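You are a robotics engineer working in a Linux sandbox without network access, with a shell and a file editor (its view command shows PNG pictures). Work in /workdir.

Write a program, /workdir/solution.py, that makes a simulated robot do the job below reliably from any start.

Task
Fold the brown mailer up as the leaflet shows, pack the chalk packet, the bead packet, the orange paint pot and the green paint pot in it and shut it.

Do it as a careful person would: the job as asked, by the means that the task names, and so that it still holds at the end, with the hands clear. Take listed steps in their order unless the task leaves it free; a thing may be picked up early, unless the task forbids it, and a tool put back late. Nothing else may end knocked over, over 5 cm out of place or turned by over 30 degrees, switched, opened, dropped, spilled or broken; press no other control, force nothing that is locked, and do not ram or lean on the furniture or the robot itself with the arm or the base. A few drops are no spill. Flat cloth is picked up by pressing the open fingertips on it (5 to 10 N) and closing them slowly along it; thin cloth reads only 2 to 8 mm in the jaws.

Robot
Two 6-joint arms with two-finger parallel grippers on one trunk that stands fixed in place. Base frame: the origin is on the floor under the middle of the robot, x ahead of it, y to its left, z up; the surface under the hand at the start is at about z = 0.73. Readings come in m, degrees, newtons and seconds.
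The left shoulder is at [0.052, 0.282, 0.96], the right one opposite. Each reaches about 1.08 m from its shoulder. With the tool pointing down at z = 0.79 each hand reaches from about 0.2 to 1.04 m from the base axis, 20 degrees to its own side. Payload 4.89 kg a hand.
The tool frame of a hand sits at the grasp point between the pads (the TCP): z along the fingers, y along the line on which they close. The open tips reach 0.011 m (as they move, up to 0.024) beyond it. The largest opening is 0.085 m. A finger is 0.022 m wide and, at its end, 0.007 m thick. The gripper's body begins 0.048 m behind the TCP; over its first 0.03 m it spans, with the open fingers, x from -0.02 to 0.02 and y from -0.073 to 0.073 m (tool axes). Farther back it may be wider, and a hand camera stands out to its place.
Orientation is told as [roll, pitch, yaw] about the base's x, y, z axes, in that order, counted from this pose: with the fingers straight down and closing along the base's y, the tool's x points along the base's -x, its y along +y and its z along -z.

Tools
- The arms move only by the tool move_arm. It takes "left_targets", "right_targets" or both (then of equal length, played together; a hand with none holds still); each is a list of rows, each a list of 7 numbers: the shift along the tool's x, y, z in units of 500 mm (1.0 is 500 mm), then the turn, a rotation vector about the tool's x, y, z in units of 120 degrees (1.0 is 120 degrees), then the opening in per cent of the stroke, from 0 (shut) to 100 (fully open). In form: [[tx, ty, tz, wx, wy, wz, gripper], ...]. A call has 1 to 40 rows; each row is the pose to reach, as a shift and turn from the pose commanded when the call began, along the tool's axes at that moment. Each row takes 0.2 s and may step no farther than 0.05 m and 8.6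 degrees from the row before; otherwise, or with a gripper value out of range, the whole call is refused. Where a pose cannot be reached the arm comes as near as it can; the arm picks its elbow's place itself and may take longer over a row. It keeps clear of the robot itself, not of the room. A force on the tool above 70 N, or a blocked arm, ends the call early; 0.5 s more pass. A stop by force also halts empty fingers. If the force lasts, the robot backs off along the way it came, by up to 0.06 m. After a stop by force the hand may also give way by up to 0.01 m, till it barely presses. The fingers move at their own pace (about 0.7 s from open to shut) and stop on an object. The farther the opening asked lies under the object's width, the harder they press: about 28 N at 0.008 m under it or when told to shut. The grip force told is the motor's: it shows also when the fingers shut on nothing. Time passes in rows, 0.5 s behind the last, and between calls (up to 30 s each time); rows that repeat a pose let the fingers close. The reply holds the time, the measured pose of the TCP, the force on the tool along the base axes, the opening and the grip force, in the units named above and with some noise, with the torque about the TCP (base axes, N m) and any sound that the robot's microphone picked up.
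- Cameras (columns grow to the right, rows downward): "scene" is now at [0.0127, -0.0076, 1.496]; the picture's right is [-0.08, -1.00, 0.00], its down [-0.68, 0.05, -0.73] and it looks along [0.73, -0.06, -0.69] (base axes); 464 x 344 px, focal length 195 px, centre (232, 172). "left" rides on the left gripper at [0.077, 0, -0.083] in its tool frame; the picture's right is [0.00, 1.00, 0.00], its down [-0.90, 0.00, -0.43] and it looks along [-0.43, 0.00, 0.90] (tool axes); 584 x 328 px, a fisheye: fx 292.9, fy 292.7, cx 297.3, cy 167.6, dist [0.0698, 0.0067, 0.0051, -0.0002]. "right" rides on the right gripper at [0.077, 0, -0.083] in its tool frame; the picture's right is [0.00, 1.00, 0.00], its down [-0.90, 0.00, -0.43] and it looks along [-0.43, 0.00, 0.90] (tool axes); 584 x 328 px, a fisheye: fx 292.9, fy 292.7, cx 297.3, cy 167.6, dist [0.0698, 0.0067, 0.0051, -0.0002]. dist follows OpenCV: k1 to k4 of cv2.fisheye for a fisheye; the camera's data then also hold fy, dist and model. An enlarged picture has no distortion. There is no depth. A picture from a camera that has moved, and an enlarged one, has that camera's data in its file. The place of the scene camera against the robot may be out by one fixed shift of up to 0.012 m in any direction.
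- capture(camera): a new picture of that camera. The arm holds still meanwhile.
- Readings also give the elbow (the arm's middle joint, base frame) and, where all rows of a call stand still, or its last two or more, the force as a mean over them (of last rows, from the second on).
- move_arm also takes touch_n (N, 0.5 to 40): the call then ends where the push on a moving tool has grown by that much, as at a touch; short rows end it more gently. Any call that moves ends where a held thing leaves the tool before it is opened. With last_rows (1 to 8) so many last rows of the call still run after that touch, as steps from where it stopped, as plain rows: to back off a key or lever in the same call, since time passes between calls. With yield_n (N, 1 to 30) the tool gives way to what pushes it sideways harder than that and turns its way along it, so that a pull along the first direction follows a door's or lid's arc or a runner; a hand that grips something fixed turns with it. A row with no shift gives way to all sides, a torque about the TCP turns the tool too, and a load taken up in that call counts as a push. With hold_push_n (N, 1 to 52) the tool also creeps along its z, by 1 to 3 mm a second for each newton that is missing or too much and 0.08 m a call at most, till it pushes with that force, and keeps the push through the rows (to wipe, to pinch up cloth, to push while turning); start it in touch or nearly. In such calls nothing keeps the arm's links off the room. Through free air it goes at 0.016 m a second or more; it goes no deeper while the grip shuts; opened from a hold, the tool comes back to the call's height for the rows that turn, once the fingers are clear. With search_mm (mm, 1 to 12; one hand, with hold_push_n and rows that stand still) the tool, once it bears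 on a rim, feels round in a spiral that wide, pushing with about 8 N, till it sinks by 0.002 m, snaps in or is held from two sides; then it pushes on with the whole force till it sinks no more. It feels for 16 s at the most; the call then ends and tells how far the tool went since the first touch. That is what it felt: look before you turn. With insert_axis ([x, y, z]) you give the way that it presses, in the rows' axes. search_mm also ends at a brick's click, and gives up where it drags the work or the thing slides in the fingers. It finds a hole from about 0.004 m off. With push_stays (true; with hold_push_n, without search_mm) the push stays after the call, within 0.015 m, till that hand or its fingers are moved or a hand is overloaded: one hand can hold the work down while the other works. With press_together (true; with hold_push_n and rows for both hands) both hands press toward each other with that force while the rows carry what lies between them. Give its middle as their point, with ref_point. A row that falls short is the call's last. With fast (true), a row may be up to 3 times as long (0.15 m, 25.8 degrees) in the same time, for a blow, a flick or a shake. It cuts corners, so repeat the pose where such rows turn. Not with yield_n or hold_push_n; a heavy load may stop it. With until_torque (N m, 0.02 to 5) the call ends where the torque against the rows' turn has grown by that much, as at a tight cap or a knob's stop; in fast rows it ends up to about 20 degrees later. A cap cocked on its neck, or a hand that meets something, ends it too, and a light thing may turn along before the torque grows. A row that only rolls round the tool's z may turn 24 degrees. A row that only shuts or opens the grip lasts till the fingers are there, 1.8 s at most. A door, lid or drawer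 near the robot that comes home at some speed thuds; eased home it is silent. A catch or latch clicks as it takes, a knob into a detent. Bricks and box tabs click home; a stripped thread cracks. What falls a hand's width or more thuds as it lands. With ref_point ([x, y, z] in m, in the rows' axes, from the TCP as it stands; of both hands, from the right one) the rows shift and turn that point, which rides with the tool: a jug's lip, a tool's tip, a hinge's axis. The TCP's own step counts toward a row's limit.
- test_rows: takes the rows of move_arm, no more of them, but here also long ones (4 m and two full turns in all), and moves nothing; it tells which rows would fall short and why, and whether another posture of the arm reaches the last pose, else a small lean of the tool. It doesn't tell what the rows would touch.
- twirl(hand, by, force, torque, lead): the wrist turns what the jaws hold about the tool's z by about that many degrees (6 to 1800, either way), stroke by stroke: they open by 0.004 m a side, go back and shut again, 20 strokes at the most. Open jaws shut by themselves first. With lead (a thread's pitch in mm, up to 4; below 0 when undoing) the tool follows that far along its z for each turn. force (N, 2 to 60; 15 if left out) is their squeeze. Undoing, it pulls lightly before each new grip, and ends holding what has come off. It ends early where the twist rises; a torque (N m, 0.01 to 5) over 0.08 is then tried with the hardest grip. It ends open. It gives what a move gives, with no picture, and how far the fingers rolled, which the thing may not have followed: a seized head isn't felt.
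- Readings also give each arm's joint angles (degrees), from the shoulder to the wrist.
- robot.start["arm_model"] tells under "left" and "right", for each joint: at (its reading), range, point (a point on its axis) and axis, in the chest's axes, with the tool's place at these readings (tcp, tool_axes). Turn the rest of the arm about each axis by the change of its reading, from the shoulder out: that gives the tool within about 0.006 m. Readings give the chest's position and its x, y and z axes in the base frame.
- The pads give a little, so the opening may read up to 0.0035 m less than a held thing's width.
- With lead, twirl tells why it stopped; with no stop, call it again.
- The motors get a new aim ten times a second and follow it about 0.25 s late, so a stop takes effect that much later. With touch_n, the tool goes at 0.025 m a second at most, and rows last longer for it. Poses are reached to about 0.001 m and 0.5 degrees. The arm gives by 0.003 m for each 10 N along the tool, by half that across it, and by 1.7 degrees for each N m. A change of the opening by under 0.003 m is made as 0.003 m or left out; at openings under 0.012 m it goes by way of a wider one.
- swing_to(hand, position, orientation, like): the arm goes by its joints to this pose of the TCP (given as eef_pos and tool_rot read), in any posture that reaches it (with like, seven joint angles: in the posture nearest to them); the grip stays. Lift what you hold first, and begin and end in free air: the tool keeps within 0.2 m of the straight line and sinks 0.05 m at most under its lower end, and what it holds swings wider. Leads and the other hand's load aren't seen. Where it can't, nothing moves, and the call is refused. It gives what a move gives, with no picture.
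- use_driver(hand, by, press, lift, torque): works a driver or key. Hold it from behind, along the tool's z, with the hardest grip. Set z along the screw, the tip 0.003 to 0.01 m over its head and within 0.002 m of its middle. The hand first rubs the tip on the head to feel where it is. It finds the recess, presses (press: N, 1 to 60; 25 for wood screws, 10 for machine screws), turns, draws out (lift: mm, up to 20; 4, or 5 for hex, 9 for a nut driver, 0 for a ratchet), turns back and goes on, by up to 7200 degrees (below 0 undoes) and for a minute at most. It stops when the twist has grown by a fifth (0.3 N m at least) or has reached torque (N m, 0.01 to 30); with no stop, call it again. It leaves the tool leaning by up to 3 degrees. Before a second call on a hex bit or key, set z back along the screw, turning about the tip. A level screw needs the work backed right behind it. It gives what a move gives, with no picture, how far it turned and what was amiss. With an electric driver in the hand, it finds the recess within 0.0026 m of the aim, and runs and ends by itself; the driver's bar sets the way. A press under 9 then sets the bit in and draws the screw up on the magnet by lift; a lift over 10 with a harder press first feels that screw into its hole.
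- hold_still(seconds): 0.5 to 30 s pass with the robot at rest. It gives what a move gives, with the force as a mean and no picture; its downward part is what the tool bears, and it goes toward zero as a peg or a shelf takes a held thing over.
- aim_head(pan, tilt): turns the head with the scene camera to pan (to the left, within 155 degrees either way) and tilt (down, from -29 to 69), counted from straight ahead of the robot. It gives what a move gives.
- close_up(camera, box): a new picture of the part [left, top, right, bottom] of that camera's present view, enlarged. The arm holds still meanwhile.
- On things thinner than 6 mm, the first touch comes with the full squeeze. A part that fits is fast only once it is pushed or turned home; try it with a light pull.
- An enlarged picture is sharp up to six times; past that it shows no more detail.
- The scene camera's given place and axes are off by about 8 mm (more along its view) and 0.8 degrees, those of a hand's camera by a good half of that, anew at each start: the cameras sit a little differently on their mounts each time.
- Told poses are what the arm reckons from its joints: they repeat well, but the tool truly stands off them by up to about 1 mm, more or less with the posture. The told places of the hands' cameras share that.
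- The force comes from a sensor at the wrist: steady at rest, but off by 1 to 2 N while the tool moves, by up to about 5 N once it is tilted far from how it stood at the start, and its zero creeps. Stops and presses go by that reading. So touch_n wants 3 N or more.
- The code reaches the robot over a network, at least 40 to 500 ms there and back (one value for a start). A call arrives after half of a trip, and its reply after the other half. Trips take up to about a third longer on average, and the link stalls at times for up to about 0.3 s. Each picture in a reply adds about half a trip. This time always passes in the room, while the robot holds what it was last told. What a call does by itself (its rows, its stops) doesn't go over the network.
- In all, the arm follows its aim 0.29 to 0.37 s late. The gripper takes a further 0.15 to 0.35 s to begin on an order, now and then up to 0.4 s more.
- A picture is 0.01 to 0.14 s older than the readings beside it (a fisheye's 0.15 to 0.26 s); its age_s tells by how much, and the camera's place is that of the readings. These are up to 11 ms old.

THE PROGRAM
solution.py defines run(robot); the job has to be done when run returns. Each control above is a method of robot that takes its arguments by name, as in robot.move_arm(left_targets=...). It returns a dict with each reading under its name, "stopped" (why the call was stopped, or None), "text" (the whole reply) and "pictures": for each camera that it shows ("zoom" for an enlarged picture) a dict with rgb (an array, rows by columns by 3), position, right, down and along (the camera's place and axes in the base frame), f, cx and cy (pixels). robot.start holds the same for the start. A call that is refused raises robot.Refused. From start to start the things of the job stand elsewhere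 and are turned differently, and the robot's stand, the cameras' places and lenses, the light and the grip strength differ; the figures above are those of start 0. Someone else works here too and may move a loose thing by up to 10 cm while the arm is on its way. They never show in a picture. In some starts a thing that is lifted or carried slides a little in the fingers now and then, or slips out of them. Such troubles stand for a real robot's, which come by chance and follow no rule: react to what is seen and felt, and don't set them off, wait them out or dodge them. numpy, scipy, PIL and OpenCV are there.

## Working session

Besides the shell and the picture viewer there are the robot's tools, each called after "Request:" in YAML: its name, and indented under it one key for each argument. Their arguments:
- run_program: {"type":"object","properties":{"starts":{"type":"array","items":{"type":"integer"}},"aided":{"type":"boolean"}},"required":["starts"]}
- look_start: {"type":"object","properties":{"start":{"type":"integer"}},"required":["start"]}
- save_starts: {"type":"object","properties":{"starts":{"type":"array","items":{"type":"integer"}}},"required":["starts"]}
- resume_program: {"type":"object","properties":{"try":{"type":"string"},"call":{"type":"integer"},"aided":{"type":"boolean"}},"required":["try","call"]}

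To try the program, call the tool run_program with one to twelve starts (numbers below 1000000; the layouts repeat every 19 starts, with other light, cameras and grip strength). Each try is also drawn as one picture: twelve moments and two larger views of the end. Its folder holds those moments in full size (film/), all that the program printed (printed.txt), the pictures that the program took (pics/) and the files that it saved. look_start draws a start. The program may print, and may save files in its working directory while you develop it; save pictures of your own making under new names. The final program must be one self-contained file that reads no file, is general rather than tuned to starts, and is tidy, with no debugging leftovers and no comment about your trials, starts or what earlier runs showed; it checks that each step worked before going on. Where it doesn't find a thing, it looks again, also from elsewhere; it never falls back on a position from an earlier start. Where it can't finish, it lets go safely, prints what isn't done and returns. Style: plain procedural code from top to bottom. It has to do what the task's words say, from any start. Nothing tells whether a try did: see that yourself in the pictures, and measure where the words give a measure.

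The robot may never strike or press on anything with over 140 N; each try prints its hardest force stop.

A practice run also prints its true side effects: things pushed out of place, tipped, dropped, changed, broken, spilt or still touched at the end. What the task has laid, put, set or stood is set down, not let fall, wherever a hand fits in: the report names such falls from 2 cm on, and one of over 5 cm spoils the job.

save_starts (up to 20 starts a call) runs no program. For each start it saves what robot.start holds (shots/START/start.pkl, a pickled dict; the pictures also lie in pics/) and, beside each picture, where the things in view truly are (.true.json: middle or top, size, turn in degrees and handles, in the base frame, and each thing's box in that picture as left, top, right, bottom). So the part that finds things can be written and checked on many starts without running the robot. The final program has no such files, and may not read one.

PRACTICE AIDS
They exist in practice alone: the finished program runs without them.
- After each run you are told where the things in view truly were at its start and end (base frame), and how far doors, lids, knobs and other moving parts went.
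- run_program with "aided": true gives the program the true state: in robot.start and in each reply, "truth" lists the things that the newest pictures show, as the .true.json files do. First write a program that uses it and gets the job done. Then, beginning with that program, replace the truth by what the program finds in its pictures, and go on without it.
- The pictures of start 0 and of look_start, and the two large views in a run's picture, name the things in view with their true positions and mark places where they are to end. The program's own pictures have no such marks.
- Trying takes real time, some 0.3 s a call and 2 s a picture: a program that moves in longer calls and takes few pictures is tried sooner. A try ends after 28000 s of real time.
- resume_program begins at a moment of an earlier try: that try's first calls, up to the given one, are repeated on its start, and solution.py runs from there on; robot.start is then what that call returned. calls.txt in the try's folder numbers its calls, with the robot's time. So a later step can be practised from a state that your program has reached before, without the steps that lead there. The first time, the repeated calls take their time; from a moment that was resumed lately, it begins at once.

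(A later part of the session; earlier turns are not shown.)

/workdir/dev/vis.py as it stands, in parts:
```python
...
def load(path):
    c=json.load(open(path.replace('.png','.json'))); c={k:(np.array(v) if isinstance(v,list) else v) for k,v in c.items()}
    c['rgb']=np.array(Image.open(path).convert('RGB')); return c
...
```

```bash
cd /workdir/runs; cat 050_start8/log.txt; echo; cat 050_start11/log.txt
```

```text
== STEP 0 find the blank n=0 t=0 
1 2s park:320<survey:579 | L(-300,370,279.1) w85.3 F(0,-0,0) | R(-330,-490,278.7) w85.3 F(0,0,0) chalk=[  91. -323.   14.]t0 bead =[  20. -311.   15.]t0 orang=[ 108. -217.   16.]t0 green=[  37. -206.   16.]t0 @94.0,124.0,156.0  
4 7s approach:305<survey:587 | R(172,81,258.7) w0.0 F(-0,0,0) @-1.8,-0.8,1.0  
6 11s approach:305<survey:587 | R(59,120,259.7) w0.0 F(0,-0,0)   
8 15s park:320<survey:589 | R(123,735,265.5) w0.0 F(0,1,-0)   
9 18s approach:305<survey:587 | L(180,-48,264.7) w0.0 F(0,-0,0)   
11 21s approach:305<survey:587 | L(209,37,253.5) w0.0 F(-0,-1,-0)   
13 24s approach:305<survey:587 | L(141,93,264.5) w0.0 F(0,0,0)   
15 27s park:320<survey:589 | L(459,-57,265.1) w0.0 F(-1,1,-0)   
== STEP 1 raise the front wall n=17 t=27 @0.6,-0.9,-0.1
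   mounts [ 4.   1.2 -5.6 -0.3 -0.2  0.1 -5.4  0.4  5.4 -0.  -0.   0.2 -2.6 -1.9  4.9  0.4 -0.1 -0. ] edge (np.float64(0.0), np.float64(668.0)) {'x': np.float64(844.1679439311805), 'y': np.float64(272.937553858319), 'yaw': np.float64(156.10021862419347), 'front': 0}
   PLAN walls now -164 best 27 at [800. 150.  90.]
18 29s park:320<make_room:909 | L(460,-66,265.2) w0.0 F(-1,1,-0) | R(139,732,265.9) w0.0 F(0,0,-0) @0.6,-0.9,-0.1  
19 33s approach:305<scoop<grip_front | L(-7,-35,132.6) w85.3 F(-0,1,-0)   
   LOOK 20 moved 0.1 share 0.73 box 844,273,156.1 err @0.5,-0.9,-0.1 F=-0/0
21 35s approach:305<scoop<grip_front | L(-7,-35,13.7) w85.3 F(-0,-0,0) @0.5,-0.9,-0.1  
22 36s scoop:842<grip_front<make_room:910 | L(-8,-35,4.7) w85.3 F(0,0,1)   
23 38s scoop:845<grip_front<make_room:910 | L(-91,-35,72.1) w85.3 F(1,0,-1)   
24 43s approach:305<pin<scoop | R(26,-2,19.7) w0.0 F(-0,0,0)   !!{'right hand out of reach, approached as far as the arm can': 'row 20 (row 20: joint 3 at its end (1 is at the shoulder); short by 0.005 m and 0.0 degrees)'}
25 44s pin:337<scoop<grip_front | R(26,-2,9.3) w0.0 F(0,0,1)   !!{'right hand out of reach, approached as far as the arm can': 'row 1 (row 1: joint 3 at its end (1 is at the shoulder); short by 0.012 m and 0.0 degrees)'}
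XX FAILED raise the front wall no floor under the finger
END

== STEP 0 find the blank n=0 t=0 
1 2s park:320<survey:579 | L(-300,370,278.8) w85.2 F(0,0,0) | R(-330,-490,278.8) w85.2 F(1,-1,0) chalk=[   4. -328.   14.]t0 bead =[ -68. -321.   15.]t0 orang=[  15. -221.   16.]t0 green=[ -57. -214.   16.]t0 @-14.0,41.0,58.0  
4 8s approach:305<survey:587 | R(-5,89,259.2) w0.0 F(-0,1,0) @-0.7,11.2,-2.0  
6 12s approach:305<survey:587 | R(-40,-26,259.3) w0.0 F(0,0,0)   
8 16s park:320<survey:589 | R(-619,19,264.8) w0.0 F(0,0,-0)   
9 19s approach:305<survey:587 | L(125,101,264.1) w0.0 F(1,0,0)   
11 22s approach:305<survey:587 | L(40,128,253.9) w0.0 F(-0,-0,-0)   
13 26s approach:305<survey:587 | L(-14,58,264.4) w0.0 F(0,-0,0)   
15 28s park:320<survey:589 | L(141,423,266.4) w0.0 F(-1,-0,-0)   
== STEP 1 raise the front wall n=17 t=28 @0.1,-0.6,-0.2
   mounts [-6.9  7.6 -7.6 -0.  -0.3  0.   1.1 -4.4 10.3 -0.2 -0.2  0.1  2.4  0.8 -0.9 -0.   0.3  0. ] edge (np.float64(0.0), np.float64(516.0)) {'x': np.float64(735.4718285214276), 'y': np.float64(191.24003977816176), 'yaw': np.float64(58.182591896638804), 'front': 0}
   PLAN walls now -4 best 35 at [740. 190.  90.]
18 31s park:320<make_room:909 | L(129,416,266.4) w0.0 F(-1,0,-0) | R(-618,-12,265.1) w0.0 F(-0,-1,0) @0.1,-0.6,-0.2  
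19 35s approach:305<scoop<grip_front | R(-7,35,132.0) w85.2 F(-0,-0,-0)   
   LOOK 20 moved 0.2 share 0.81 box 736,191,58.2 err @0.2,-0.4,-0.2 F=-0/0
21 37s approach:305<scoop<grip_front | R(-7,35,14.1) w85.2 F(0,-0,0) @0.2,-0.4,-0.2  
22 39s scoop:842<grip_front<make_room:910 | R(-7,35,4.8) w85.2 F(-0,1,1)   
23 40s scoop:845<grip_front<make_room:910 | R(-91,36,71.9) w85.2 F(-0,0,-0)   
24 47s approach:305<pin<scoop | L(25,5,17.1) w0.0 F(-2,0,-0)   
25 48s pin:337<scoop<grip_front | L(25,5,8.5) w0.0 F(1,-1,0)   
26 50s press:328<pin<scoop | L(25,5,7.7) w0.0 F(3,-3,25)   
27 52s scoop:851<grip_front<make_room:910 | L F(3,-3,25) | R(-91,35,4.6) w85.2 F(-0,0,-0)   
28 54s scoop:852<grip_front<make_room:910 | L F(3,-3,24) | R(-81,35,1.5) w85.7 F(-9,1,4)   
29 56s scoop:858<grip_front<make_room:910 | L F(4,-3,24) | R(-79,36,16.6) w85.7 F(-9,1,-1) F=13   
30 57s scoop:851<grip_front<make_room:910 | L F(4,-2,25) | R(-91,35,4.9) w85.2 F(-1,-0,0) F=0   
31 60s scoop:852<grip_front<make_room:910 | L F(4,-3,24) | R(-81,35,1.8) w85.7 F(-8,1,2)   
32 62s scoop:858<grip_front<make_room:910 | L F(4,-2,24) | R(-68,36,38.6) w85.7 F(-11,1,2) F=35 @1.0,0.1,-0.2  !!{'right hand out of reach, approached as far as the arm can': 'row 9 (row 9: the arm would meet the other arm; short by 0.003 m and 0.0 degrees)'}
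33 63s scoop:860<grip_front<make_room:910 | L F(4,-2,24) | R(-68,36,38.6) w85.7 F(-10,1,2)   !!{'right hand out of reach, approached as far as the arm can': 'row 1 (row 1: the arm would meet the other arm; short by 0.003 m and 0.0 degrees)'}
34 64s scoop:864<grip_front<make_room:910 | L F(4,-3,25) | R(-64,36,26.5) w9.6 F(-0,0,-0) F=14 @4.6,-0.0,-1.2  !!{'right hand out of reach, approached as far as the arm can': 'row 1 (row 1: the arm would meet the other arm; short by 0.008 m and 1.0 degrees)'}
35 66s scoop:851<grip_front<make_room:910 | L F(4,-3,25) | R(-91,35,3.9) w84.7 F(0,0,-0)   
36 69s scoop:852<grip_front<make_room:910 | L F(4,-3,24) | R(-79,34,2.0) w85.2 F(-3,-1,5)   
37 70s scoop:857<grip_front<make_room:910 | L F(4,-3,24) | R(-76,34,1.9) w85.2 F(-3,0,5)   
38 72s scoop:858<grip_front<make_room:910 | L F(4,-3,24) | R(-73,35,17.0) w85.2 F(-2,-0,-1) F=18   
39 73s scoop:851<grip_front<make_room:910 | L F(4,-3,25) | R(-91,35,4.1) w84.7 F(-0,0,0) F=15   
40 76s scoop:852<grip_front<make_room:910 | L F(4,-3,24) | R(-77,34,1.7) w85.2 F(-3,-1,4)   
41 78s scoop:858<grip_front<make_room:910 | L F(4,-3,24) | R(-66,35,33.3) w85.2 F(-3,-1,-2) F=34   !!{'right hand out of reach, approached as far as the arm can': 'row 9 (row 9: the arm would meet the other arm; short by 0.008 m and 0.0 degrees)'}
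42 80s scoop:860<grip_front<make_room:910 | L F(4,-3,25) | R(-66,35,33.3) w85.2 F(-3,-1,-2)   !!{'right hand out of reach, approached as far as the arm can': 'row 1 (row 1: the arm would meet the other arm; short by 0.003 m and 0.0 degrees)'}
43 81s scoop:864<grip_front<make_room:910 | L F(2,-1,4) | R(-66,34,22.9) w36.5 F(-3,1,-1) F=40 @22.3,-2.0,-3.2 t1 !!stopped in row 2 (left hand): the force on the tool passed its limit at 70 N (the readings are from after the stop); the commanded pose is now the measured one !!{'right hand out of reach, approached as far as the arm can': 'row 1 (row 1: the arm would meet the other arm; short by 0.01 m and 1.0 degrees)'}
44 82s scoop:864<grip_front<make_room:910 | L(25,5,7.8) w0.0 F(7,-4,28) | R(-63,34,34.6) w20.4 F(-5,-1,-0) F=50 @27.4,1.2,-1.2  !!{'right hand out of reach, approached as far as the arm can': 'row 3 (row 3: the arm would meet the other arm; short by 0.007 m and 1.0 degrees)'}
45 84s scoop:864<grip_front<make_room:910 | L F(7,-4,28) | R(-63,35,34.5) w25.7 F(-3,-1,-1) F=47   !!{'right hand out of reach, approached as far as the arm can': 'row 1 (row 1: the arm would meet the other arm; short by 0.008 m and 1.0 degrees)'}
46 85s scoop:851<grip_front<make_room:910 | L F(7,-4,28) | R(-90,35,4.4) w85.2 F(-1,0,2) F=18   
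47 88s scoop:852<grip_front<make_room:910 | L F(7,-4,27) | R(-76,35,1.6) w85.7 F(-3,0,4)   
48 90s scoop:858<grip_front<make_room:910 | L F(7,-3,28) | R(-73,35,17.6) w85.2 F(-0,0,-0)   
49 91s scoop:851<grip_front<make_room:910 | L F(6,-3,28) | R(-90,35,4.3) w85.2 F(0,1,2) F=16   
50 94s scoop:852<grip_front<make_room:910 | L F(7,-3,28) | R(-76,34,1.8) w85.7 F(-3,-0,4)   
51 96s scoop:858<grip_front<make_room:910 | L F(6,-3,28) | R(-65,35,33.0) w85.2 F(-0,1,-0)   !!{'right hand out of reach, approached as far as the arm can': 'row 8 (row 8: the arm would meet the other arm; short by 0.003 m and 0.0 degrees)'}
52 97s scoop:860<grip_front<make_room:910 | L F(6,-3,28) | R(-65,35,33.0) w85.2 F(-0,1,-0)   !!{'right hand out of reach, approached as far as the arm can': 'row 1 (row 1: the arm would meet the other arm; short by 0.004 m and 0.0 degrees)'}
53 99s scoop:864<grip_front<make_room:910 | L F(6,-3,28) | R(-64,35,20.5) w10.3 F(-0,0,-0)   !!{'right hand out of reach, approached as far as the arm can': 'row 1 (row 1: the arm would meet the other arm; short by 0.01 m and 1.0 degrees)'}
XX FAILED raise the front wall the flap could not be caught
END F=16
```

```bash
cd /workdir; ls runs/050_start8 dev; sed -n 20,30p runs/050_start8/calls.txt | cut -c1-400; python - <<'E'
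import pickle,numpy as np
np.set_printoptions(precision=4,suppress=True)
s=pickle.load(open('shots/8/start.pkl','rb'))
for h in ('left','right'):
    print(h,{k:np.array(v) for k,v in s['arm_model'][h].items()})
print(s['chest position'],s['chest axes'])
E
grep -rl test_rows dev runs/*/calls.txt | head
```

```text
dev:
build.sh
chain.py
e1.py
e2.py
e3.py
e4.py
e5.py
e6.py
e7.py
e8.py
g1.py
g2.py
g3.py
g4.py
geo.py
lib.py
mk.sh
shim.py
src
t1.py
t2.py
t3.py
t4.py
t5.py
v0.py
vis.py

runs/050_start8:
calls.txt
film
film.png
log.txt
looks.pkl
pics
printed.txt
solution.py
state.pkl
20 33.1 s close_up
21 34.8 s move_arm
22 36.4 s move_arm
23 38.0 s move_arm
24 42.6 s move_arm
25 43.8 s move_arm
26 43.8 s close_up
left {'at': array([  0.53,   3.27,   0.  ,  99.19, 102.4 ,  89.94,   0.56]), 'range': array([[-170.,  170.],
       [ -95.,  112.],
       [   0.,    0.],
       [   2.,  164.],
       [ -66.,  273.],
       [-170.,  170.],
       [-175.,  175.]]), 'point': array([[0.06  , 0.42  , 0.    ],
       [0.0587, 0.282 , 0.    ],
       [0.0587, 0.282 , 0.    ],
       [0.0842, 0.4128, 0.4243],
       [0.467 , 0.4092, 0.3397],
       [0.4658, 0.2822, 0.3397],
       [0.5657, 0.2812, 0.2396]]), 'axis': array([[ 0.    ,  0.    , -1.    ],
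       [ 0.0093,  1.    ,  0.    ],
       [ 0.    ,  0.    ,  0.    ],
       [ 0.0093,  1.    ,  0.    ],
       [-0.0093, -1.    ,  0.    ],
       [ 1.    , -0.0093, -0.0011],
       [ 0.0011,  0.0011,  1.    ]]), 'slides': array([False, False, False, False, False, False, False]), 'tcp': array([0.5655, 0.281 , 0.0975]), 'tool_axes': array([[-1.    , -0.0005,  0.0011],
       [-0.0005,  1.    , -0.0011],
       [-0.0011, -0.0011, -1.    ]])}
right {'at': array([  9.63,   2.29,   0.  , 105.32, 107.61,  90.02,   9.6 ]), 'range': array([[-170.,  170.],
       [ -95.,  112.],
       [   0.,    0.],
       [   2.,  164.],
       [ -66.,  273.],
       [-170.,  170.],
       [-175.,  175.]]), 'point': array([[ 0.06  , -0.42  ,  0.    ],
       [ 0.0369, -0.2839,  0.    ],
       [ 0.0369, -0.2839,  0.    ],
       [ 0.0756, -0.4103,  0.4247],
       [ 0.444 , -0.3478,  0.3061],
       [ 0.4227, -0.2226,  0.3061],
       [ 0.5213, -0.2059,  0.2061]]), 'axis': array([[ 0.    ,  0.    ,  1.    ],
       [-0.1672,  0.9859,  0.    ],
       [ 0.    ,  0.    ,  0.    ],
       [-0.1672,  0.9859,  0.    ],
       [ 0.1672, -0.9859,  0.    ],
       [-0.9859, -0.1672,  0.0001],
       [ 0.    , -0.0004, -1.    ]]), 'slides': array([False, False, False, False, False, False, False]), 'tcp': array([ 0.5213, -0.2059,  0.064 ]), 'tool_axes': array([[-1.    , -0.0004,  0.    ],
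       [-0.0004,  1.    , -0.0004],
       [ 0.    , -0.0004, -1.    ]])}
[0.0, -0.0001, 0.96] [[1.0, 0.0, 0.0], [0.0, 1.0, 0.0], [0.0, 0.0, 1.0]]
```

```bash
cd /workdir/dev; cat t4.py; echo ------; cat t5.py; for s in 18 14 3 5; do echo "#### $s"; grep -E "PLAN|!!|XX|mounts" ../runs/050_start$s/log.txt | cut -c1-260 | grep -v "'heard'"; done
```

```text
import pickle,json,numpy as np,time,scipy
print(scipy.__version__); import sys; print(sys.version)
exec(''.join(open('src/'+f).read() for f in ('a_head.py','b_motion.py','c_vision.py')))
import vis
np.set_printoptions(precision=1,suppress=True,linewidth=200)
ims=[]; keep={}
for n in range(19):
    s=pickle.load(open(f'../shots/{n}/start.pkl','rb')); S['mounts']={}
    t=json.load(open(f'../shots/{n}/pics/000_scene.true.json')); t={x['name']:x for x in (t if isinstance(t,list) else t['things'])}
    m=t['brown mailer']; v=as_view('scene',s['pictures']['scene'],np.eye(3)); take=lambda *a: v
    S['box']=dict(x=m['centre'][0]*1000,y=m['centre'][1]*1000,yaw=m['yaw']+90); T=dict(S['box']); S['box']=search_mailer(v,[T['yaw']]); b=locate_mailer([v],{})[0]
    S['mounts']={('scene',0):T['x']-b['x'],('scene',1):T['y']-b['y']}; S['box']=T
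    map_table(); keep[n]=(T,S['edge'],S['clearance'])
    im=np.nan_to_num(from_above(v,'rgb')).astype(np.uint8); im[S['clearance']==0,0]=255; im[abs(from_edge(map_points()))<3]=(0,0,255); ims.append(im[::-1,::-1].copy())
    v=as_view('right',s['pictures']['right'],np.eye(3)); t0=time.time(); o=[]
    for g in GOODS:
        p=locate_goods(v,g); o.append(None if p is None else np.r_[p[:2]-1000*vec(*t[g]['centre'][:2]),wrap(2*(p[2]-t[g]['yaw']-90))/2*('packet' in g)])
    print(n,vec(*S['edge']),*o,round(time.time()-t0,1))
vis.montage(ims,5,'/tmp/lay.png',0.85); pickle.dump(keep,open('/tmp/maps.pkl','wb'))
------
import pickle,json,numpy as np,time
exec(''.join(open('src/'+f).read() for f in ('a_head.py','b_motion.py','c_vision.py','d_plan.py')))
np.set_printoptions(precision=0,suppress=True,linewidth=200)
S['shoulders']={'left':vec(60,420,960),'right':vec(60,-420,960)}
for n,(T,edge,cl) in pickle.load(open('/tmp/maps.pkl','rb')).items():
    tr=json.load(open(f'../shots/{n}/pics/000_scene.true.json')); tr={x['name']:x for x in (tr if isinstance(tr,list) else tr['things'])}
    c=1000*np.mean([tr[g]['centre'] for g in GOODS],0); q=(map_points()-c)@turn([0,0,tr['chalk packet']['yaw']])
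    th=(abs(q[...,0])<86)&(abs(q[...,1])<130)|(from_edge(map_points(0)) if S.update(edge=edge) else map_points()[...,0]>edge[1]+490)
    S['clearance']=4*cv2.distanceTransform(1-th.astype(np.uint8),cv2.DIST_L2,5)
    S['box']={**T,'front':50}; o=[]; t0=time.time()
    for stage,upd in (('walls',{}),('right',dict(front=90,back=90,lid=-23)),('left',{'right outer':90,'right top':80,'right inner':100,**{f'{a} {b} ear':90 for a in SIDE for b in('front','back')}}),('lid',{'left outer':90,'left top':80,'left inner':100})):
        S['box'].update(upd); g,m=best_place(stage); b=S['box']; now=fitness(stage,[(b['x'],b['y'])],b['yaw'])[0]
        if now>=min(m-6,12) and stage in('left','lid'): o.append(f'stay {now:.0f}'); continue
        way=route(g); low=min(clearance(to_base(outline(),w)).min() for w in way)
        grips={(hand,y,camera):min(ease(hand,holding_front(y,camera,0,box)) for box in [S['box'],*way]) for hand in SIDE for y in(-35,35) for camera in(90,-90)}
        k=max(grips,key=grips.get); o.append(f"{g} m{m:.0f} way{low:.0f} {k[0][0]}{grips[k]:.0f}"+(f"/{grips['right',-35,-90]:.0f}" if stage=='walls' else '')); S['box'].update(way[-1])
    print(n,round(edge[1]),*o,round(time.time()-t0,1),sep=' | ')
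#### 18
4 8s approach:305<survey:587 | R(-44,20,259.4) w0.0 F(1,0,-0) @-21.6,-3.8,1.0  !!{'right hand out of reach, approached as far as the arm can': 'row 14 (row 14: joint 3 at its end (1 is at the shoulder); short by 0.005 m and 0.0 degrees)'}
6 12s approach:305<survey:587 | R(-9,-76,259.0) w0.0 F(0,0,0)   !!{'right hand out of reach, approached as far as the arm can': 'row 11 (row 11: joint 3 at its end (1 is at the shoulder); short by 0.007 m and 6.0 degrees)'}
   mounts [ 12.8   0.4 -12.7  -0.    0.6  -0.3  -4.7   5.5   0.8  -0.3  -0.3  -0.1  -3.6   1.    6.4  -0.3   0.1  -0.4] edge (np.float64(0.0), np.float64(668.0)) {'x': np.float64(787.5144275233887), 'y': np.float64(188.09369012558673), 'yaw': np.float64(20.696
   PLAN walls now -227 best 35 at [810. 120.  90.]
19 37s approach:305<scoop<grip_front | R(-28,-46,210.2) w85.1 F(-1,-0,0)   !!{'right hand out of reach, approached as far as the arm can': 'row 15 (row 15: joint 3 at its end (1 is at the shoulder); short by 0.024 m and 4.0 degrees)'}
42 91s park:320<release_front<make_room:915 | R(-76,-34,183.1) w68.5 F(0,0,-0)   !!{'right hand out of reach, approached as far as the arm can': 'row 2 (row 2: joint 3 at its end (1 is at the shoulder); short by 0.011 m and 0.0 degrees)'}
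   PLAN right now -331 best 24 at [760. 120.   0.]
   PLAN right now 24 best 24 at [760. 120.  -0.]
   PLAN right now 24 best 24 at [760. 120.  -0.]
   PLAN right now 24 best 24 at [760. 120.  -0.]
   PLAN right now 24 best 24 at [760. 120.  -0.]
   PLAN right now 24 best 24 at [760. 120.  -0.]
   PLAN left now 15 best 35 at [780. 120.  -0.]
191 527s roll_side:1017 | L(-23,84,24.4) w15.2 F(0,-0,-1) | R F(0,1,4) lfe=90 LI=125 LO=90 LT=46 lbe=90 @-1.5,-0.4,-0.2 !!stopped in row 29 (left hand): the held thing left the tool; the commanded pose is now the measured one 
   PLAN lid now -1 best 4 at [750. 140.   0.]
   PLAN lid now -0 best 4 at [750. 140.   0.]
   PLAN lid now -1 best 4 at [750. 140.   0.]
   PLAN lid now -1 best 4 at [750. 140.   0.]
   PLAN lid now -1 best 4 at [750. 140.  -0.]
#### 14
   mounts [ 11.9  18.7 -19.1   0.4   0.   -0.2   6.5  -1.9  -3.7   0.3   0.2   0.   -6.    2.3  12.    0.3   0.5  -0.2] edge (np.float64(0.0), np.float64(620.0)) {'x': np.float64(719.8721941041445), 'y': np.float64(107.23956569078672), 'yaw': np.float64(17.514
   PLAN walls now -180 best 35 at [760. 110.  90.]
36 78s scoop:860<grip_front<make_room:910 | L(-59,35,38.3) w2.9 F(-1,0,3) | R F(-0,-0,2) F=90 @0.1,-0.2,0.5 !!stopped in row 15 (left hand): the held thing left the tool; the commanded pose is now the measured one 
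   PLAN right now -282 best 35 at [750. 140.   0.]
191 536s roll_side:1017 | L(-23,84,24.8) w16.1 F(1,-2,2) | R F(-1,0,3) lfe=90 LI=125 LO=90 LT=45 lbe=90 @-3.3,1.0,0.3 !!stopped in row 29 (left hand): the held thing left the tool; the commanded pose is now the measured one 
   PLAN lid now 14 best 30 at [720. 140.   0.]
   PLAN lid now 14 best 30 at [720. 140.  -0.]
   PLAN lid now 14 best 30 at [720. 140.  -0.]
   PLAN lid now 14 best 30 at [720. 140.  -0.]
   PLAN lid now 14 best 30 at [720. 140.   0.]
#### 3
   mounts [-2.8  1.4  4.4 -0.1  0.7  0.3  4.1  1.  -2.7  0.3  0.3  0.1  0.1 -1.   2.2  0.1 -0.   0.2] edge (np.float64(0.0), np.float64(468.0)) {'x': np.float64(570.2133190818807), 'y': np.float64(35.49236112141992), 'yaw': np.float64(-15.67039074569991), 'fro
   PLAN walls now -147 best 35 at [610.  40.  90.]
   PLAN right now -122 best 35 at [600.  60.   0.]
140 424s roll_side:1017 | L F(-0,0,3) | R(-24,-86,24.5) w13.4 F(0,0,2) rfe=90 RI=123 RO=90 RT=51 rbe=90 @-0.3,-1.1,-0.6 !!stopped in row 29 (right hand): the held thing left the tool; the commanded pose is now the measured one 
182 527s roll_side:1017 | L(-24,85,25.2) w16.0 F(0,-1,2) | R F(-1,-0,3) lfe=90 LI=126 LO=90 LT=44 lbe=90 @-1.0,0.5,0.4 !!stopped in row 29 (left hand): the held thing left the tool; the commanded pose is now the measured one 
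#### 5
   mounts [-17.2  10.4  -2.8   0.9  -0.2   0.2  -6.    0.6   7.1   0.   -0.4   0.   -6.6   1.1  11.5  -0.1   0.2   0.2] edge (np.float64(0.0), np.float64(520.0)) {'x': np.float64(695.528401586348), 'y': np.float64(100.73683563846565), 'yaw': np.float64(-25.646
   PLAN walls now -237 best 35 at [700. 100.  90.]
   PLAN right now -223 best 35 at [660. 130.   0.]
193 553s roll_side:1017 | L(-23,84,25.1) w16.4 F(2,2,-0) | R F(-0,-0,2) lfe=90 LI=126 LO=90 LT=44 lbe=90 B=88 @-3.4,0.8,0.6 !!stopped in row 29 (left hand): the held thing left the tool; the commanded pose is now the measured one 
```

```bash
cd /workdir/runs; cut -c1-210 050_start18/log.txt | sed -n 10,175p
```

```text
== STEP 1 raise the front wall n=17 t=30 @-0.9,-0.8,0.3
   mounts [ 12.8   0.4 -12.7  -0.    0.6  -0.3  -4.7   5.5   0.8  -0.3  -0.3  -0.1  -3.6   1.    6.4  -0.3   0.1  -0.4] edge (np.float64(0.0), np.float64(668.0)) {'x': np.float64(787.5144275233887), 'y': np.flo
   PLAN walls now -227 best 35 at [810. 120.  90.]
18 32s park:320<make_room:909 | L(-199,430,266.8) w0.0 F(0,-1,-0) | R(-531,-363,265.6) w0.0 F(-1,-0,0) @-0.9,-0.8,0.3  
19 37s approach:305<scoop<grip_front | R(-28,-46,210.2) w85.1 F(-1,-0,0)   !!{'right hand out of reach, approached as far as the arm can': 'row 15 (row 15: joint 3 at its end (1 is at the shoulder); short by 0.
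   LOOK 20 moved 0.3 share 0.80 box 787,188,20.7 err @-0.6,-0.8,0.3 F=-0/0
21 39s approach:305<scoop<grip_front | R(-7,-35,14.1) w85.1 F(0,-0,0) @-0.6,-0.8,0.3  
22 41s scoop:842<grip_front<make_room:910 | R(-7,-35,4.4) w85.1 F(-0,0,1)   
23 42s scoop:845<grip_front<make_room:910 | R(-92,-34,72.2) w85.1 F(-0,0,-0)   
24 47s approach:305<pin<scoop | L(25,-5,17.3) w0.0 F(-0,-0,1)   
25 49s pin:337<scoop<grip_front | L(25,-5,7.6) w0.0 F(0,-1,1)   
26 51s press:328<pin<scoop | L(25,-5,7.2) w0.0 F(7,-3,20)   
27 52s press:328<pin<scoop | L(25,-5,7.4) w0.0 F(5,-3,26)   
28 54s scoop:851<grip_front<make_room:910 | L F(5,-3,27) | R(-91,-35,4.5) w85.1 F(-0,0,-0)   
29 57s scoop:852<grip_front<make_room:910 | L F(5,-3,26) | R(-81,-35,1.5) w85.6 F(-11,-1,3)   
30 58s scoop:857<grip_front<make_room:910 | L F(6,-3,26) | R(-81,-35,1.6) w85.6 F(-10,-1,2)   
31 60s scoop:858<grip_front<make_room:910 | L F(5,-3,26) | R(-80,-35,16.0) w85.6 F(-8,-1,-2) F=13   
32 61s scoop:851<grip_front<make_room:910 | L F(5,-2,27) | R(-92,-35,4.2) w85.1 F(-0,0,-0) F=0   
33 64s scoop:852<grip_front<make_room:910 | L F(5,-3,26) | R(-81,-35,1.5) w85.6 F(-8,-0,2)   
34 68s scoop:858<grip_front<make_room:910 | L F(6,-3,26) | R(-43,-35,60.2) w85.6 F(-6,-0,5) F=67   
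35 73s scoop:860<grip_front<make_room:910 | L F(5,-3,26) | R(-59,-35,38.3) w2.9 F(-3,0,-0) F=90   
36 74s unpin:346<grip_front<make_room:910 | L(24,-5,12.6) w0.0 F(-0,-0,-1) @1.3,-1.6,0.3  
37 76s unpin:347<grip_front<make_room:910 | L(24,52,106.0) w0.0 F(-0,-1,-0)   
38 79s park:320<grip_front<make_room:910 | L(-197,430,265.8) w0.0 F(0,-1,-1)   
39 86s make_room:913 | R(3,-156,38.6) w2.9 F(-1,1,1) @-6.9,-88.3,69.3  
40 88s release_front:887<make_room:915 | R(-75,-35,45.4) w68.5 F(-0,1,-0) F=51 @20.0,-2.0,0.0  
41 89s release_front:888<make_room:915 | R(-75,-35,113.4) w68.5 F(-0,1,-1)   
42 91s park:320<release_front<make_room:915 | R(-76,-34,183.1) w68.5 F(0,0,-0)   !!{'right hand out of reach, approached as far as the arm can': 'row 2 (row 2: joint 3 at its end (1 is at the shoulder); short b
   LOOK 43 moved 4.1 share 0.76 box 812,123,90.1 err @-1.5,-0.3,-0.1 F=50/51
== STEP 2 fold the front wall n=43 t=91 @-1.5,-0.3,-0.1
44 97s approach:305<pin<fold_front:924 | L(25,35,17.4) w0.0 F(-1,0,0) @-1.5,-0.3,-0.1  
45 98s pin:337<fold_front:924 | L(25,34,9.2) w0.0 F(0,0,2)   
46 100s press:328<pin<fold_front:924 | L(25,35,9.0) w0.0 F(-1,-7,20)   
47 102s press:328<pin<fold_front:924 | L(25,34,8.9) w0.0 F(-1,-5,24)   
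48 109s approach:305<fold_front:926 | L F(-2,-6,25) | R(-117,35,9.7) w0.0 F(1,-1,-0)   
49 112s fold_front:927 | L F(-1,-5,25) | R(-35,35,46.5) w0.0 F(-3,-0,0) F=123   
50 119s fold_front:928 | L F(-1,-7,23) | R(-11,35,19.2) w0.0 F(-8,6,15) F=161 lfe=-77 rfe=-77 @-0.5,-0.3,-0.1  
51 124s fold_front:930 | L F(-0,-5,25) | R(-136,35,133.4) w0.0 F(0,-0,-0) F=93 lfe=-42   
52 125s unpin:346<fold_front:933 | L(25,35,14.0) w0.0 F(-0,-0,-0) @-0.5,0.7,-0.1  
53 126s unpin:347<fold_front:933 | L(98,36,97.4) w0.0 F(-1,-0,-0)   
== STEP 3 raise the back wall n=53 t=126 @-0.5,0.7,-0.1
54 132s approach:305<scoop<raise_back:943 | L(264,-1,132.7) w84.8 F(1,-1,-0) rfe=-42   
   LOOK 55 moved 1.4 share 0.83 box 811,124,90.2 err @-1.3,-0.4,-0.2 F=91/93 lfe=-40/-42 rfe=-40/-42
56 134s approach:305<scoop<raise_back:943 | L(264,-0,11.2) w84.8 F(-0,0,-0) @-1.3,-0.4,-0.2  
57 136s scoop:842<raise_back:943 | L(264,0,1.7) w84.8 F(-0,-0,1)   
58 137s scoop:845<raise_back:943 | L(264,1,10.0) w84.8 F(0,-0,-1)   
59 142s approach:305<pin<scoop | R(-10,0,16.9) w0.0 F(-0,1,0)   
60 144s pin:337<scoop<raise_back:943 | R(-10,1,5.4) w0.0 F(0,-0,1)   
61 145s press:328<pin<scoop | R(-10,1,5.0) w0.0 F(-1,-5,19)   
62 147s press:328<pin<scoop | R(-10,1,4.8) w0.0 F(-1,-6,23)   
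63 148s press:328<pin<scoop | R(-10,1,4.7) w0.0 F(-2,-6,25)   
64 150s scoop:851<raise_back:943 | L(264,1,4.0) w84.8 F(0,-1,-0) | R F(-2,-6,25)   
65 152s scoop:852<raise_back:943 | L(253,0,1.2) w85.1 F(8,-0,1) | R F(-2,-5,25)   
66 154s scoop:858<raise_back:943 | L(252,0,17.3) w85.6 F(10,1,-0) | R F(-2,-5,25) tk=2 Lid=3 @-1.3,0.6,-0.2  
67 155s scoop:851<raise_back:943 | L(263,0,4.4) w84.8 F(0,0,-0) | R F(-3,-5,25) Lid=0   
68 158s scoop:852<raise_back:943 | L(253,0,1.4) w85.1 F(6,0,0) | R F(-2,-5,24)   
69 159s scoop:857<raise_back:943 | L(253,0,1.3) w85.1 F(8,1,0) | R F(-3,-5,24)   
70 163s scoop:858<raise_back:943 | L(215,0,54.2) w85.1 F(4,-1,1) | R F(-7,-1,25) tk=67 @-4.3,0.6,-0.2  
71 168s scoop:860<raise_back:943 | L(235,1,39.2) w3.2 F(-3,-0,0) | R F(-7,-1,25) tk=88   
72 174s raise_back:944 | L(12,1,212.4) w2.9 F(-0,-1,9) | R F(-6,-1,25) tk=-18 B=96 Lid=12 @-4.3,1.6,-0.2  
73 177s raise_back:946 | L(159,1,184.7) w2.9 F(4,2,5) | R F(-6,-1,25) tk=34 B=50 Lid=6   
74 181s set_opening:312<raise_back:947 | L(158,0,190.2) w60.5 F(1,-0,-0) | R F(-5,-1,25) tk=11 B=52 Lid=2   
75 182s raise_back:948 | L(179,0,246.3) w60.5 F(0,0,-1) | R F(-6,-1,25) B=42 tk=9   
== STEP 4 fold the back wall n=75 t=182 @-4.3,1.6,-0.2
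76 184s press:328<pin<fold_back:955 | R(-11,2,4.7) w0.0 F(-5,-0,24)   
77 190s approach:305<fold_back:957 | L(250,-0,41.8) w0.0 F(-1,1,1) | R F(-5,-0,24)   
78 192s fold_back:959 | L(120,1,38.2) w0.0 F(1,-0,-0) | R F(-5,-1,24) B=52   
79 194s fold_back:960 | L(37,1,47.7) w0.0 F(12,2,1) | R F(-7,1,24) B=118 Lid=-16   
80 197s fold_back:961 | L(20,1,35.2) w0.0 F(11,2,6) | R F(-6,0,24) B=138 Lid=-52 rbe=-5 lbe=-5   
81 199s fold_back:964 | R(-46,-0,82.4) w0.0 F(1,-1,-0) Lid=-27 tk=3 @-6.3,0.7,-0.2  
82 202s fold_back:966 | R(-95,-0,9.3) w0.0 F(1,-1,-0) Lid=-23 @-7.3,0.7,-0.2  
83 203s fold_back:967 | R(-72,-1,9.4) w0.0 F(-2,-1,0) F=106   
84 211s fold_back:968 | L(3,-1,23.7) w0.0 F(5,3,23) B=156 F=122 Lid=-30 rbe=-56 lbe=-56 @-13.3,-0.3,-0.2  
85 216s fold_back:969 | L(200,1,50.0) w0.0 F(-0,-0,-0) F=93 Lid=-22 B=86 @-2.3,0.6,-0.2  
86 220s fold_back:970 | L(301,0,230.6) w0.0 F(1,-1,-1) | R(-137,-1,82.8) w0.0 F(2,-1,-0)   
87 225s park:320<fold_back:971 | L(398,360,264.7) w0.0 F(1,-1,-1) | R(-468,389,261.6) w0.0 F(-1,1,-0)   
   LOOK 88 moved 0.9 share 0.86 box 811,123,90.2 err @-1.4,0.6,-0.2 F=93/93 lfe=-41/-42 rfe=-41/-42 B=86/86 Lid=-23/-22 lbe=-26/-56 rbe=-30/-56
== STEP 5 fold the right back ear in n=88 t=225 @-1.4,0.6,-0.2
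   PLAN right now -331 best 24 at [760. 120.   0.]
89 227s park:320<make_room<fold_ear:979 | L(399,359,264.8) w0.0 F(1,-1,-1) | R(-467,389,261.7) w0.0 F(-1,1,0) @-1.4,0.6,-0.2  
90 231s approach:305<grip_front<make_room | L(-58,36,109.2) w44.0 F(1,-1,-1) lbe=-27   
91 233s grip_front:878<make_room<fold_ear:979 | L(-59,35,37.6) w44.0 F(0,-0,-0)   
92 236s set_opening:312<grip_front<make_room | L(-59,35,35.2) w2.9 F(0,0,-0) F=90 B=84 @-0.4,-0.4,-0.2  
93 242s make_room:913<fold_ear:979 | L(32,110,38.5) w2.9 F(0,-0,-0) @-3.2,50.7,-90.2 t1  
94 244s release_front:887<make_room<fold_ear:979 | L(-59,35,41.0) w44.0 F(0,1,-0) @0.0,0.0,0.0  
95 246s release_front:888<make_room<fold_ear:979 | L(-59,35,108.8) w44.0 F(0,-0,-1)   
96 249s park:320<release_front<make_room | L(-310,399,271.4) w44.0 F(0,-0,-1)   
   LOOK 97 moved 1.1 share 0.88 box 760,121,-0.1 err @-0.0,-0.9,0.1 F=92/90 lfe=-43/-42 rfe=-43/-42 B=84/84 Lid=-24/-22 lbe=-27/-27 rbe=-27/-56
   PLAN right now 24 best 24 at [760. 120.  -0.]
98 255s approach:305<pin<fold_ear:980 | L(-1,15,17.4) w0.0 F(-0,-0,0) @-0.0,-0.9,0.1  
99 257s pin:337<fold_ear:980 | L(0,15,6.9) w0.0 F(0,-0,1) @1.0,-0.9,0.1  
100 258s press:328<pin<fold_ear:980 | L(0,15,6.5) w0.0 F(5,-0,13)   
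101 260s press:328<pin<fold_ear:980 | L(0,15,6.6) w0.0 F(4,-0,15)   
102 266s approach:305<fold_ear:982 | L F(3,0,16) | R(113,-129,12.3) w0.0 F(1,1,0) rbe=-26   
103 274s fold_ear:983 | L F(3,-0,16) | R(29,-56,12.0) w0.0 F(0,-1,-0) rbe=148 B=80 @-0.0,-0.9,0.1  
104 278s fold_ear:984 | L F(3,1,15) | R(16,-190,98.3) w0.0 F(0,0,-0) rbe=85   
== STEP 6 fold the right front ear in n=104 t=278 @-0.0,-0.9,0.1
   PLAN right now 24 best 24 at [760. 120.  -0.]
105 286s approach:305<fold_ear:982 | L F(3,0,15) | R(-113,-121,11.7) w0.0 F(1,-1,-0)   
106 295s fold_ear:983 | L F(2,0,16) | R(-31,-62,12.8) w0.0 F(-0,-0,-0) rfe=152   
107 297s fold_ear:983 | L F(2,0,16) | R(-31,-62,12.8) w0.0 F(-0,-0,-0)   
108 301s fold_ear:984 | L F(2,1,16) | R(-56,-193,90.8) w0.0 F(-0,1,-0) F=87 rfe=89   
== STEP 7 fold the left back ear in n=108 t=301 @-0.0,-0.9,0.1
   PLAN right now 24 best 24 at [760. 120.  -0.]
109 303s unpin:346<pin<fold_ear:980 | L(-0,15,11.2) w0.0 F(-0,0,-1)   
110 304s unpin:347<pin<fold_ear:980 | L(-1,62,110.7) w0.0 F(-0,-0,-0)   
111 311s approach:305<pin<fold_ear:980 | R(-1,-14,17.0) w0.0 F(-1,-1,0)   
112 312s pin:337<fold_ear:980 | R(-0,-15,7.1) w0.0 F(-0,0,1)   
113 314s press:328<pin<fold_ear:980 | R(-0,-15,6.7) w0.0 F(1,-1,11)   
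114 316s press:328<pin<fold_ear:980 | R(-0,-15,6.7) w0.0 F(3,-1,14)   
115 319s approach:305<fold_ear:982 | L(113,129,12.0) w0.0 F(0,-0,0) | R F(4,-1,14)   
116 327s fold_ear:983 | L(28,56,12.7) w0.0 F(-1,1,-1) | R F(3,-1,15) lbe=147 B=78   
117 332s fold_ear:984 | L(16,190,98.8) w0.0 F(-0,-0,-1) | R F(3,-1,15) lbe=85   
== STEP 8 fold the left front ear in n=117 t=332 @-0.0,-0.9,0.1
   PLAN right now 24 best 24 at [760. 120.  -0.]
118 340s approach:305<fold_ear:982 | L(-113,122,11.6) w0.0 F(0,1,-1) | R F(1,0,15)   
119 349s fold_ear:983 | L(-31,63,12.2) w0.0 F(0,0,1) | R F(1,0,15) lfe=149 F=89   
120 350s fold_ear:983 | L(-31,63,12.2) w0.0 F(0,-0,1) | R F(1,0,15)   
121 355s fold_ear:984 | L(-56,194,90.5) w0.0 F(-0,-1,0) | R F(0,0,15) F=87 lfe=87   
== STEP 9 raise the right side wall n=121 t=355 @-0.0,-0.9,0.1
   PLAN right now 24 best 24 at [760. 120.  -0.]
122 356s unpin:346<raise_side:998 | R(-1,-15,11.7) w0.0 F(-0,1,-1) @-1.0,-0.9,0.1  
123 358s unpin:347<raise_side:998 | R(-2,-62,110.9) w0.0 F(-0,1,-1)   
124 363s approach:305<scoop<raise_side:999 | R(1,-193,131.8) w85.1 F(-2,-1,-0)   
   LOOK 125 moved 0.9 share 0.84 box 759,121,-0.1 err @-0.3,-1.4,0.1 F=92/87 lfe=85/87 rfe=85/89 B=79/78 Lid=-24/-22 lbe=85/85 rbe=84/85
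126 365s approach:305<scoop<raise_side:999 | R(-0,-193,10.8) w85.1 F(-0,0,0) @-0.3,-1.4,0.1  
127 366s scoop:842<raise_side:999 | R(-1,-192,1.7) w85.1 F(0,1,1)   
128 368s scoop:845<raise_side:999 | R(-0,-192,10.6) w85.1 F(-0,-0,-0)   
129 374s approach:305<pin<scoop | L(-0,15,16.8) w0.0 F(-0,-1,1)   
130 376s pin:337<scoop<raise_side:999 | L(-0,14,6.9) w0.0 F(1,-0,1) @0.7,-1.4,0.1  
131 378s press:328<pin<scoop | L(-0,15,6.5) w0.0 F(5,-2,20)   
132 379s press:328<pin<scoop | L(-0,14,6.5) w0.0 F(6,-3,26)   
133 381s scoop:851<raise_side:999 | L F(6,-3,26) | R(-1,-193,4.1) w85.1 F(0,-0,-0)   
134 383s scoop:852<raise_side:999 | L F(2,0,27) | R(-0,-183,1.5) w85.6 F(-1,-10,2) @-0.3,-0.4,0.1  
135 385s scoop:858<raise_side:999 | L F(2,1,27) | R(-0,-181,17.8) w85.6 F(-0,-10,1) RI=7 RT=7   
136 386s scoop:851<raise_side:999 | L F(2,0,27) | R(-0,-193,4.4) w85.1 F(-0,-0,0) RI=0 RT=0   
137 389s scoop:852<raise_side:999 | L F(3,-0,26) | R(-0,-183,1.5) w85.6 F(-0,-8,1)   
138 390s scoop:857<raise_side:999 | L F(2,1,26) | R(-0,-183,1.3) w85.6 F(-1,-11,2)   
139 394s scoop:858<raise_side:999 | L F(2,1,26) | R(-0,-141,61.0) w85.6 F(-1,-5,6) RI=62 RT=9   
140 399s scoop:860<raise_side:999 | L F(1,2,27) | R(-0,-162,38.3) w2.9 F(-0,-4,1) RI=81   
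141 401s press:328<raise_side:1000 | L F(2,1,26) | R(-0,-162,36.1) w3.2 F(5,-5,12) RI=90 RT=1   
142 402s press:328<raise_side:1000 | L F(2,2,26) | R(-1,-162,35.9) w3.2 F(9,-4,18)   
143 406s raise_side:1002 | L F(2,2,26) | R(-1,-94,107.8) w2.9 F(-1,-2,3) RI=6 RT=-3 RO=88 rbe=89   
144 408s raise_side:1004 | L F(2,3,26) | R(-1,-132,94.9) w2.9 F(-3,-1,2) RI=35 RT=1 RO=55 rbe=85   
145 410s set_opening:312<raise_side:1005 | L F(2,3,27) | R(-0,-132,97.9) w50.9 F(0,0,-0) RO=43   
146 412s raise_side:1006 | L F(1,2,27) | R(0,-151,157.2) w50.9 F(-0,-0,-0)   
== STEP 10 turn over the right side wall n=146 t=412 @-0.3,-0.4,0.1
147 414s press:328<pin<roll_side:1013 | L(-1,16,6.3) w0.0 F(-0,2,25)   
148 417s approach:305<roll_side:1014 | L F(-0,2,25) | R(-0,-233,54.2) w55.2 F(2,2,0)   
149 425s roll_side:1017 | L F(-5,-1,26) | R(-21,-85,29.2) w16.8 F(4,0,9) RI=123 RT=46 RO=90 rbe=90 @-3.3,-1.4,-1.9  
150 427s roll_side:1018 | L F(-5,-0,26) | R(-22,-88,26.4) w10.4 F(1,-7,8) RT=55 B=81   
== STEP 11 latch the right side wall n=150 t=427 @-3.3,-1.4,-1.9
151 428s unpin:346<latch_side:1033 | L(-4,13,10.9) w0.0 F(-0,-0,-1) RT=58 @-5.3,-0.4,-0.9  
152 430s unpin:347<latch_side:1033 | L(-4,61,110.7) w0.0 F(-0,-0,-1) RI=120 @-5.3,0.6,-0.9  
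153 435s approach:305<latch_side:1034 | L(21,-95,79.0) w0.0 F(-1,-0,0) RT=60   
154 437s press:328<latch_side:1038 | L(18,-94,70.9) w0.0 F(3,0,12)   
155 438s press:328<latch_side:1038 | L(17,-94,70.6) w0.0 F(9,-0,26) RI=116 RT=64   
156 440s press:328<latch_side:1038 | L(17,-94,70.4) w0.0 F(8,1,29) RI=114 RT=66 B=82   
157 443s latch_side:1041 | R(-23,-87,25.5) w10.4 F(-2,-3,-0) RI=110 RT=69 @-6.3,0.6,-0.9  
158 446s latch_side:1041 | R(-23,-88,25.5) w9.1 F(-4,-5,1)   
159 449s latch_side:1041 | R(-23,-88,25.1) w9.6 F(-2,-4,-1) RI=101 RT=79 @-6.3,0.6,-0.9 t1  
160 450s press:328<latch_side:1038 | L(16,-94,68.6) w0.0 F(6,2,33) RI=99 RT=81 B=88 @-6.3,0.6,-0.9  !!{'heard': 'click, click'}
161 454s latch_side:1044 | L(19,30,114.6) w0.0 F(0,-1,-1)   
162 458s set_opening:312<latch_side:1045 | R(-23,-87,26.0) w30.4 F(-2,-3,-0)   
163 459s latch_side:1046 | R(-55,-87,117.4) w30.4 F(-2,-3,-1)   
164 463s park:320<latch_side:1047 | L(-312,397,266.5) w0.0 F(1,1,-1) | R(-338,-460,267.3) w30.4 F(-2,-2,-0)   
```

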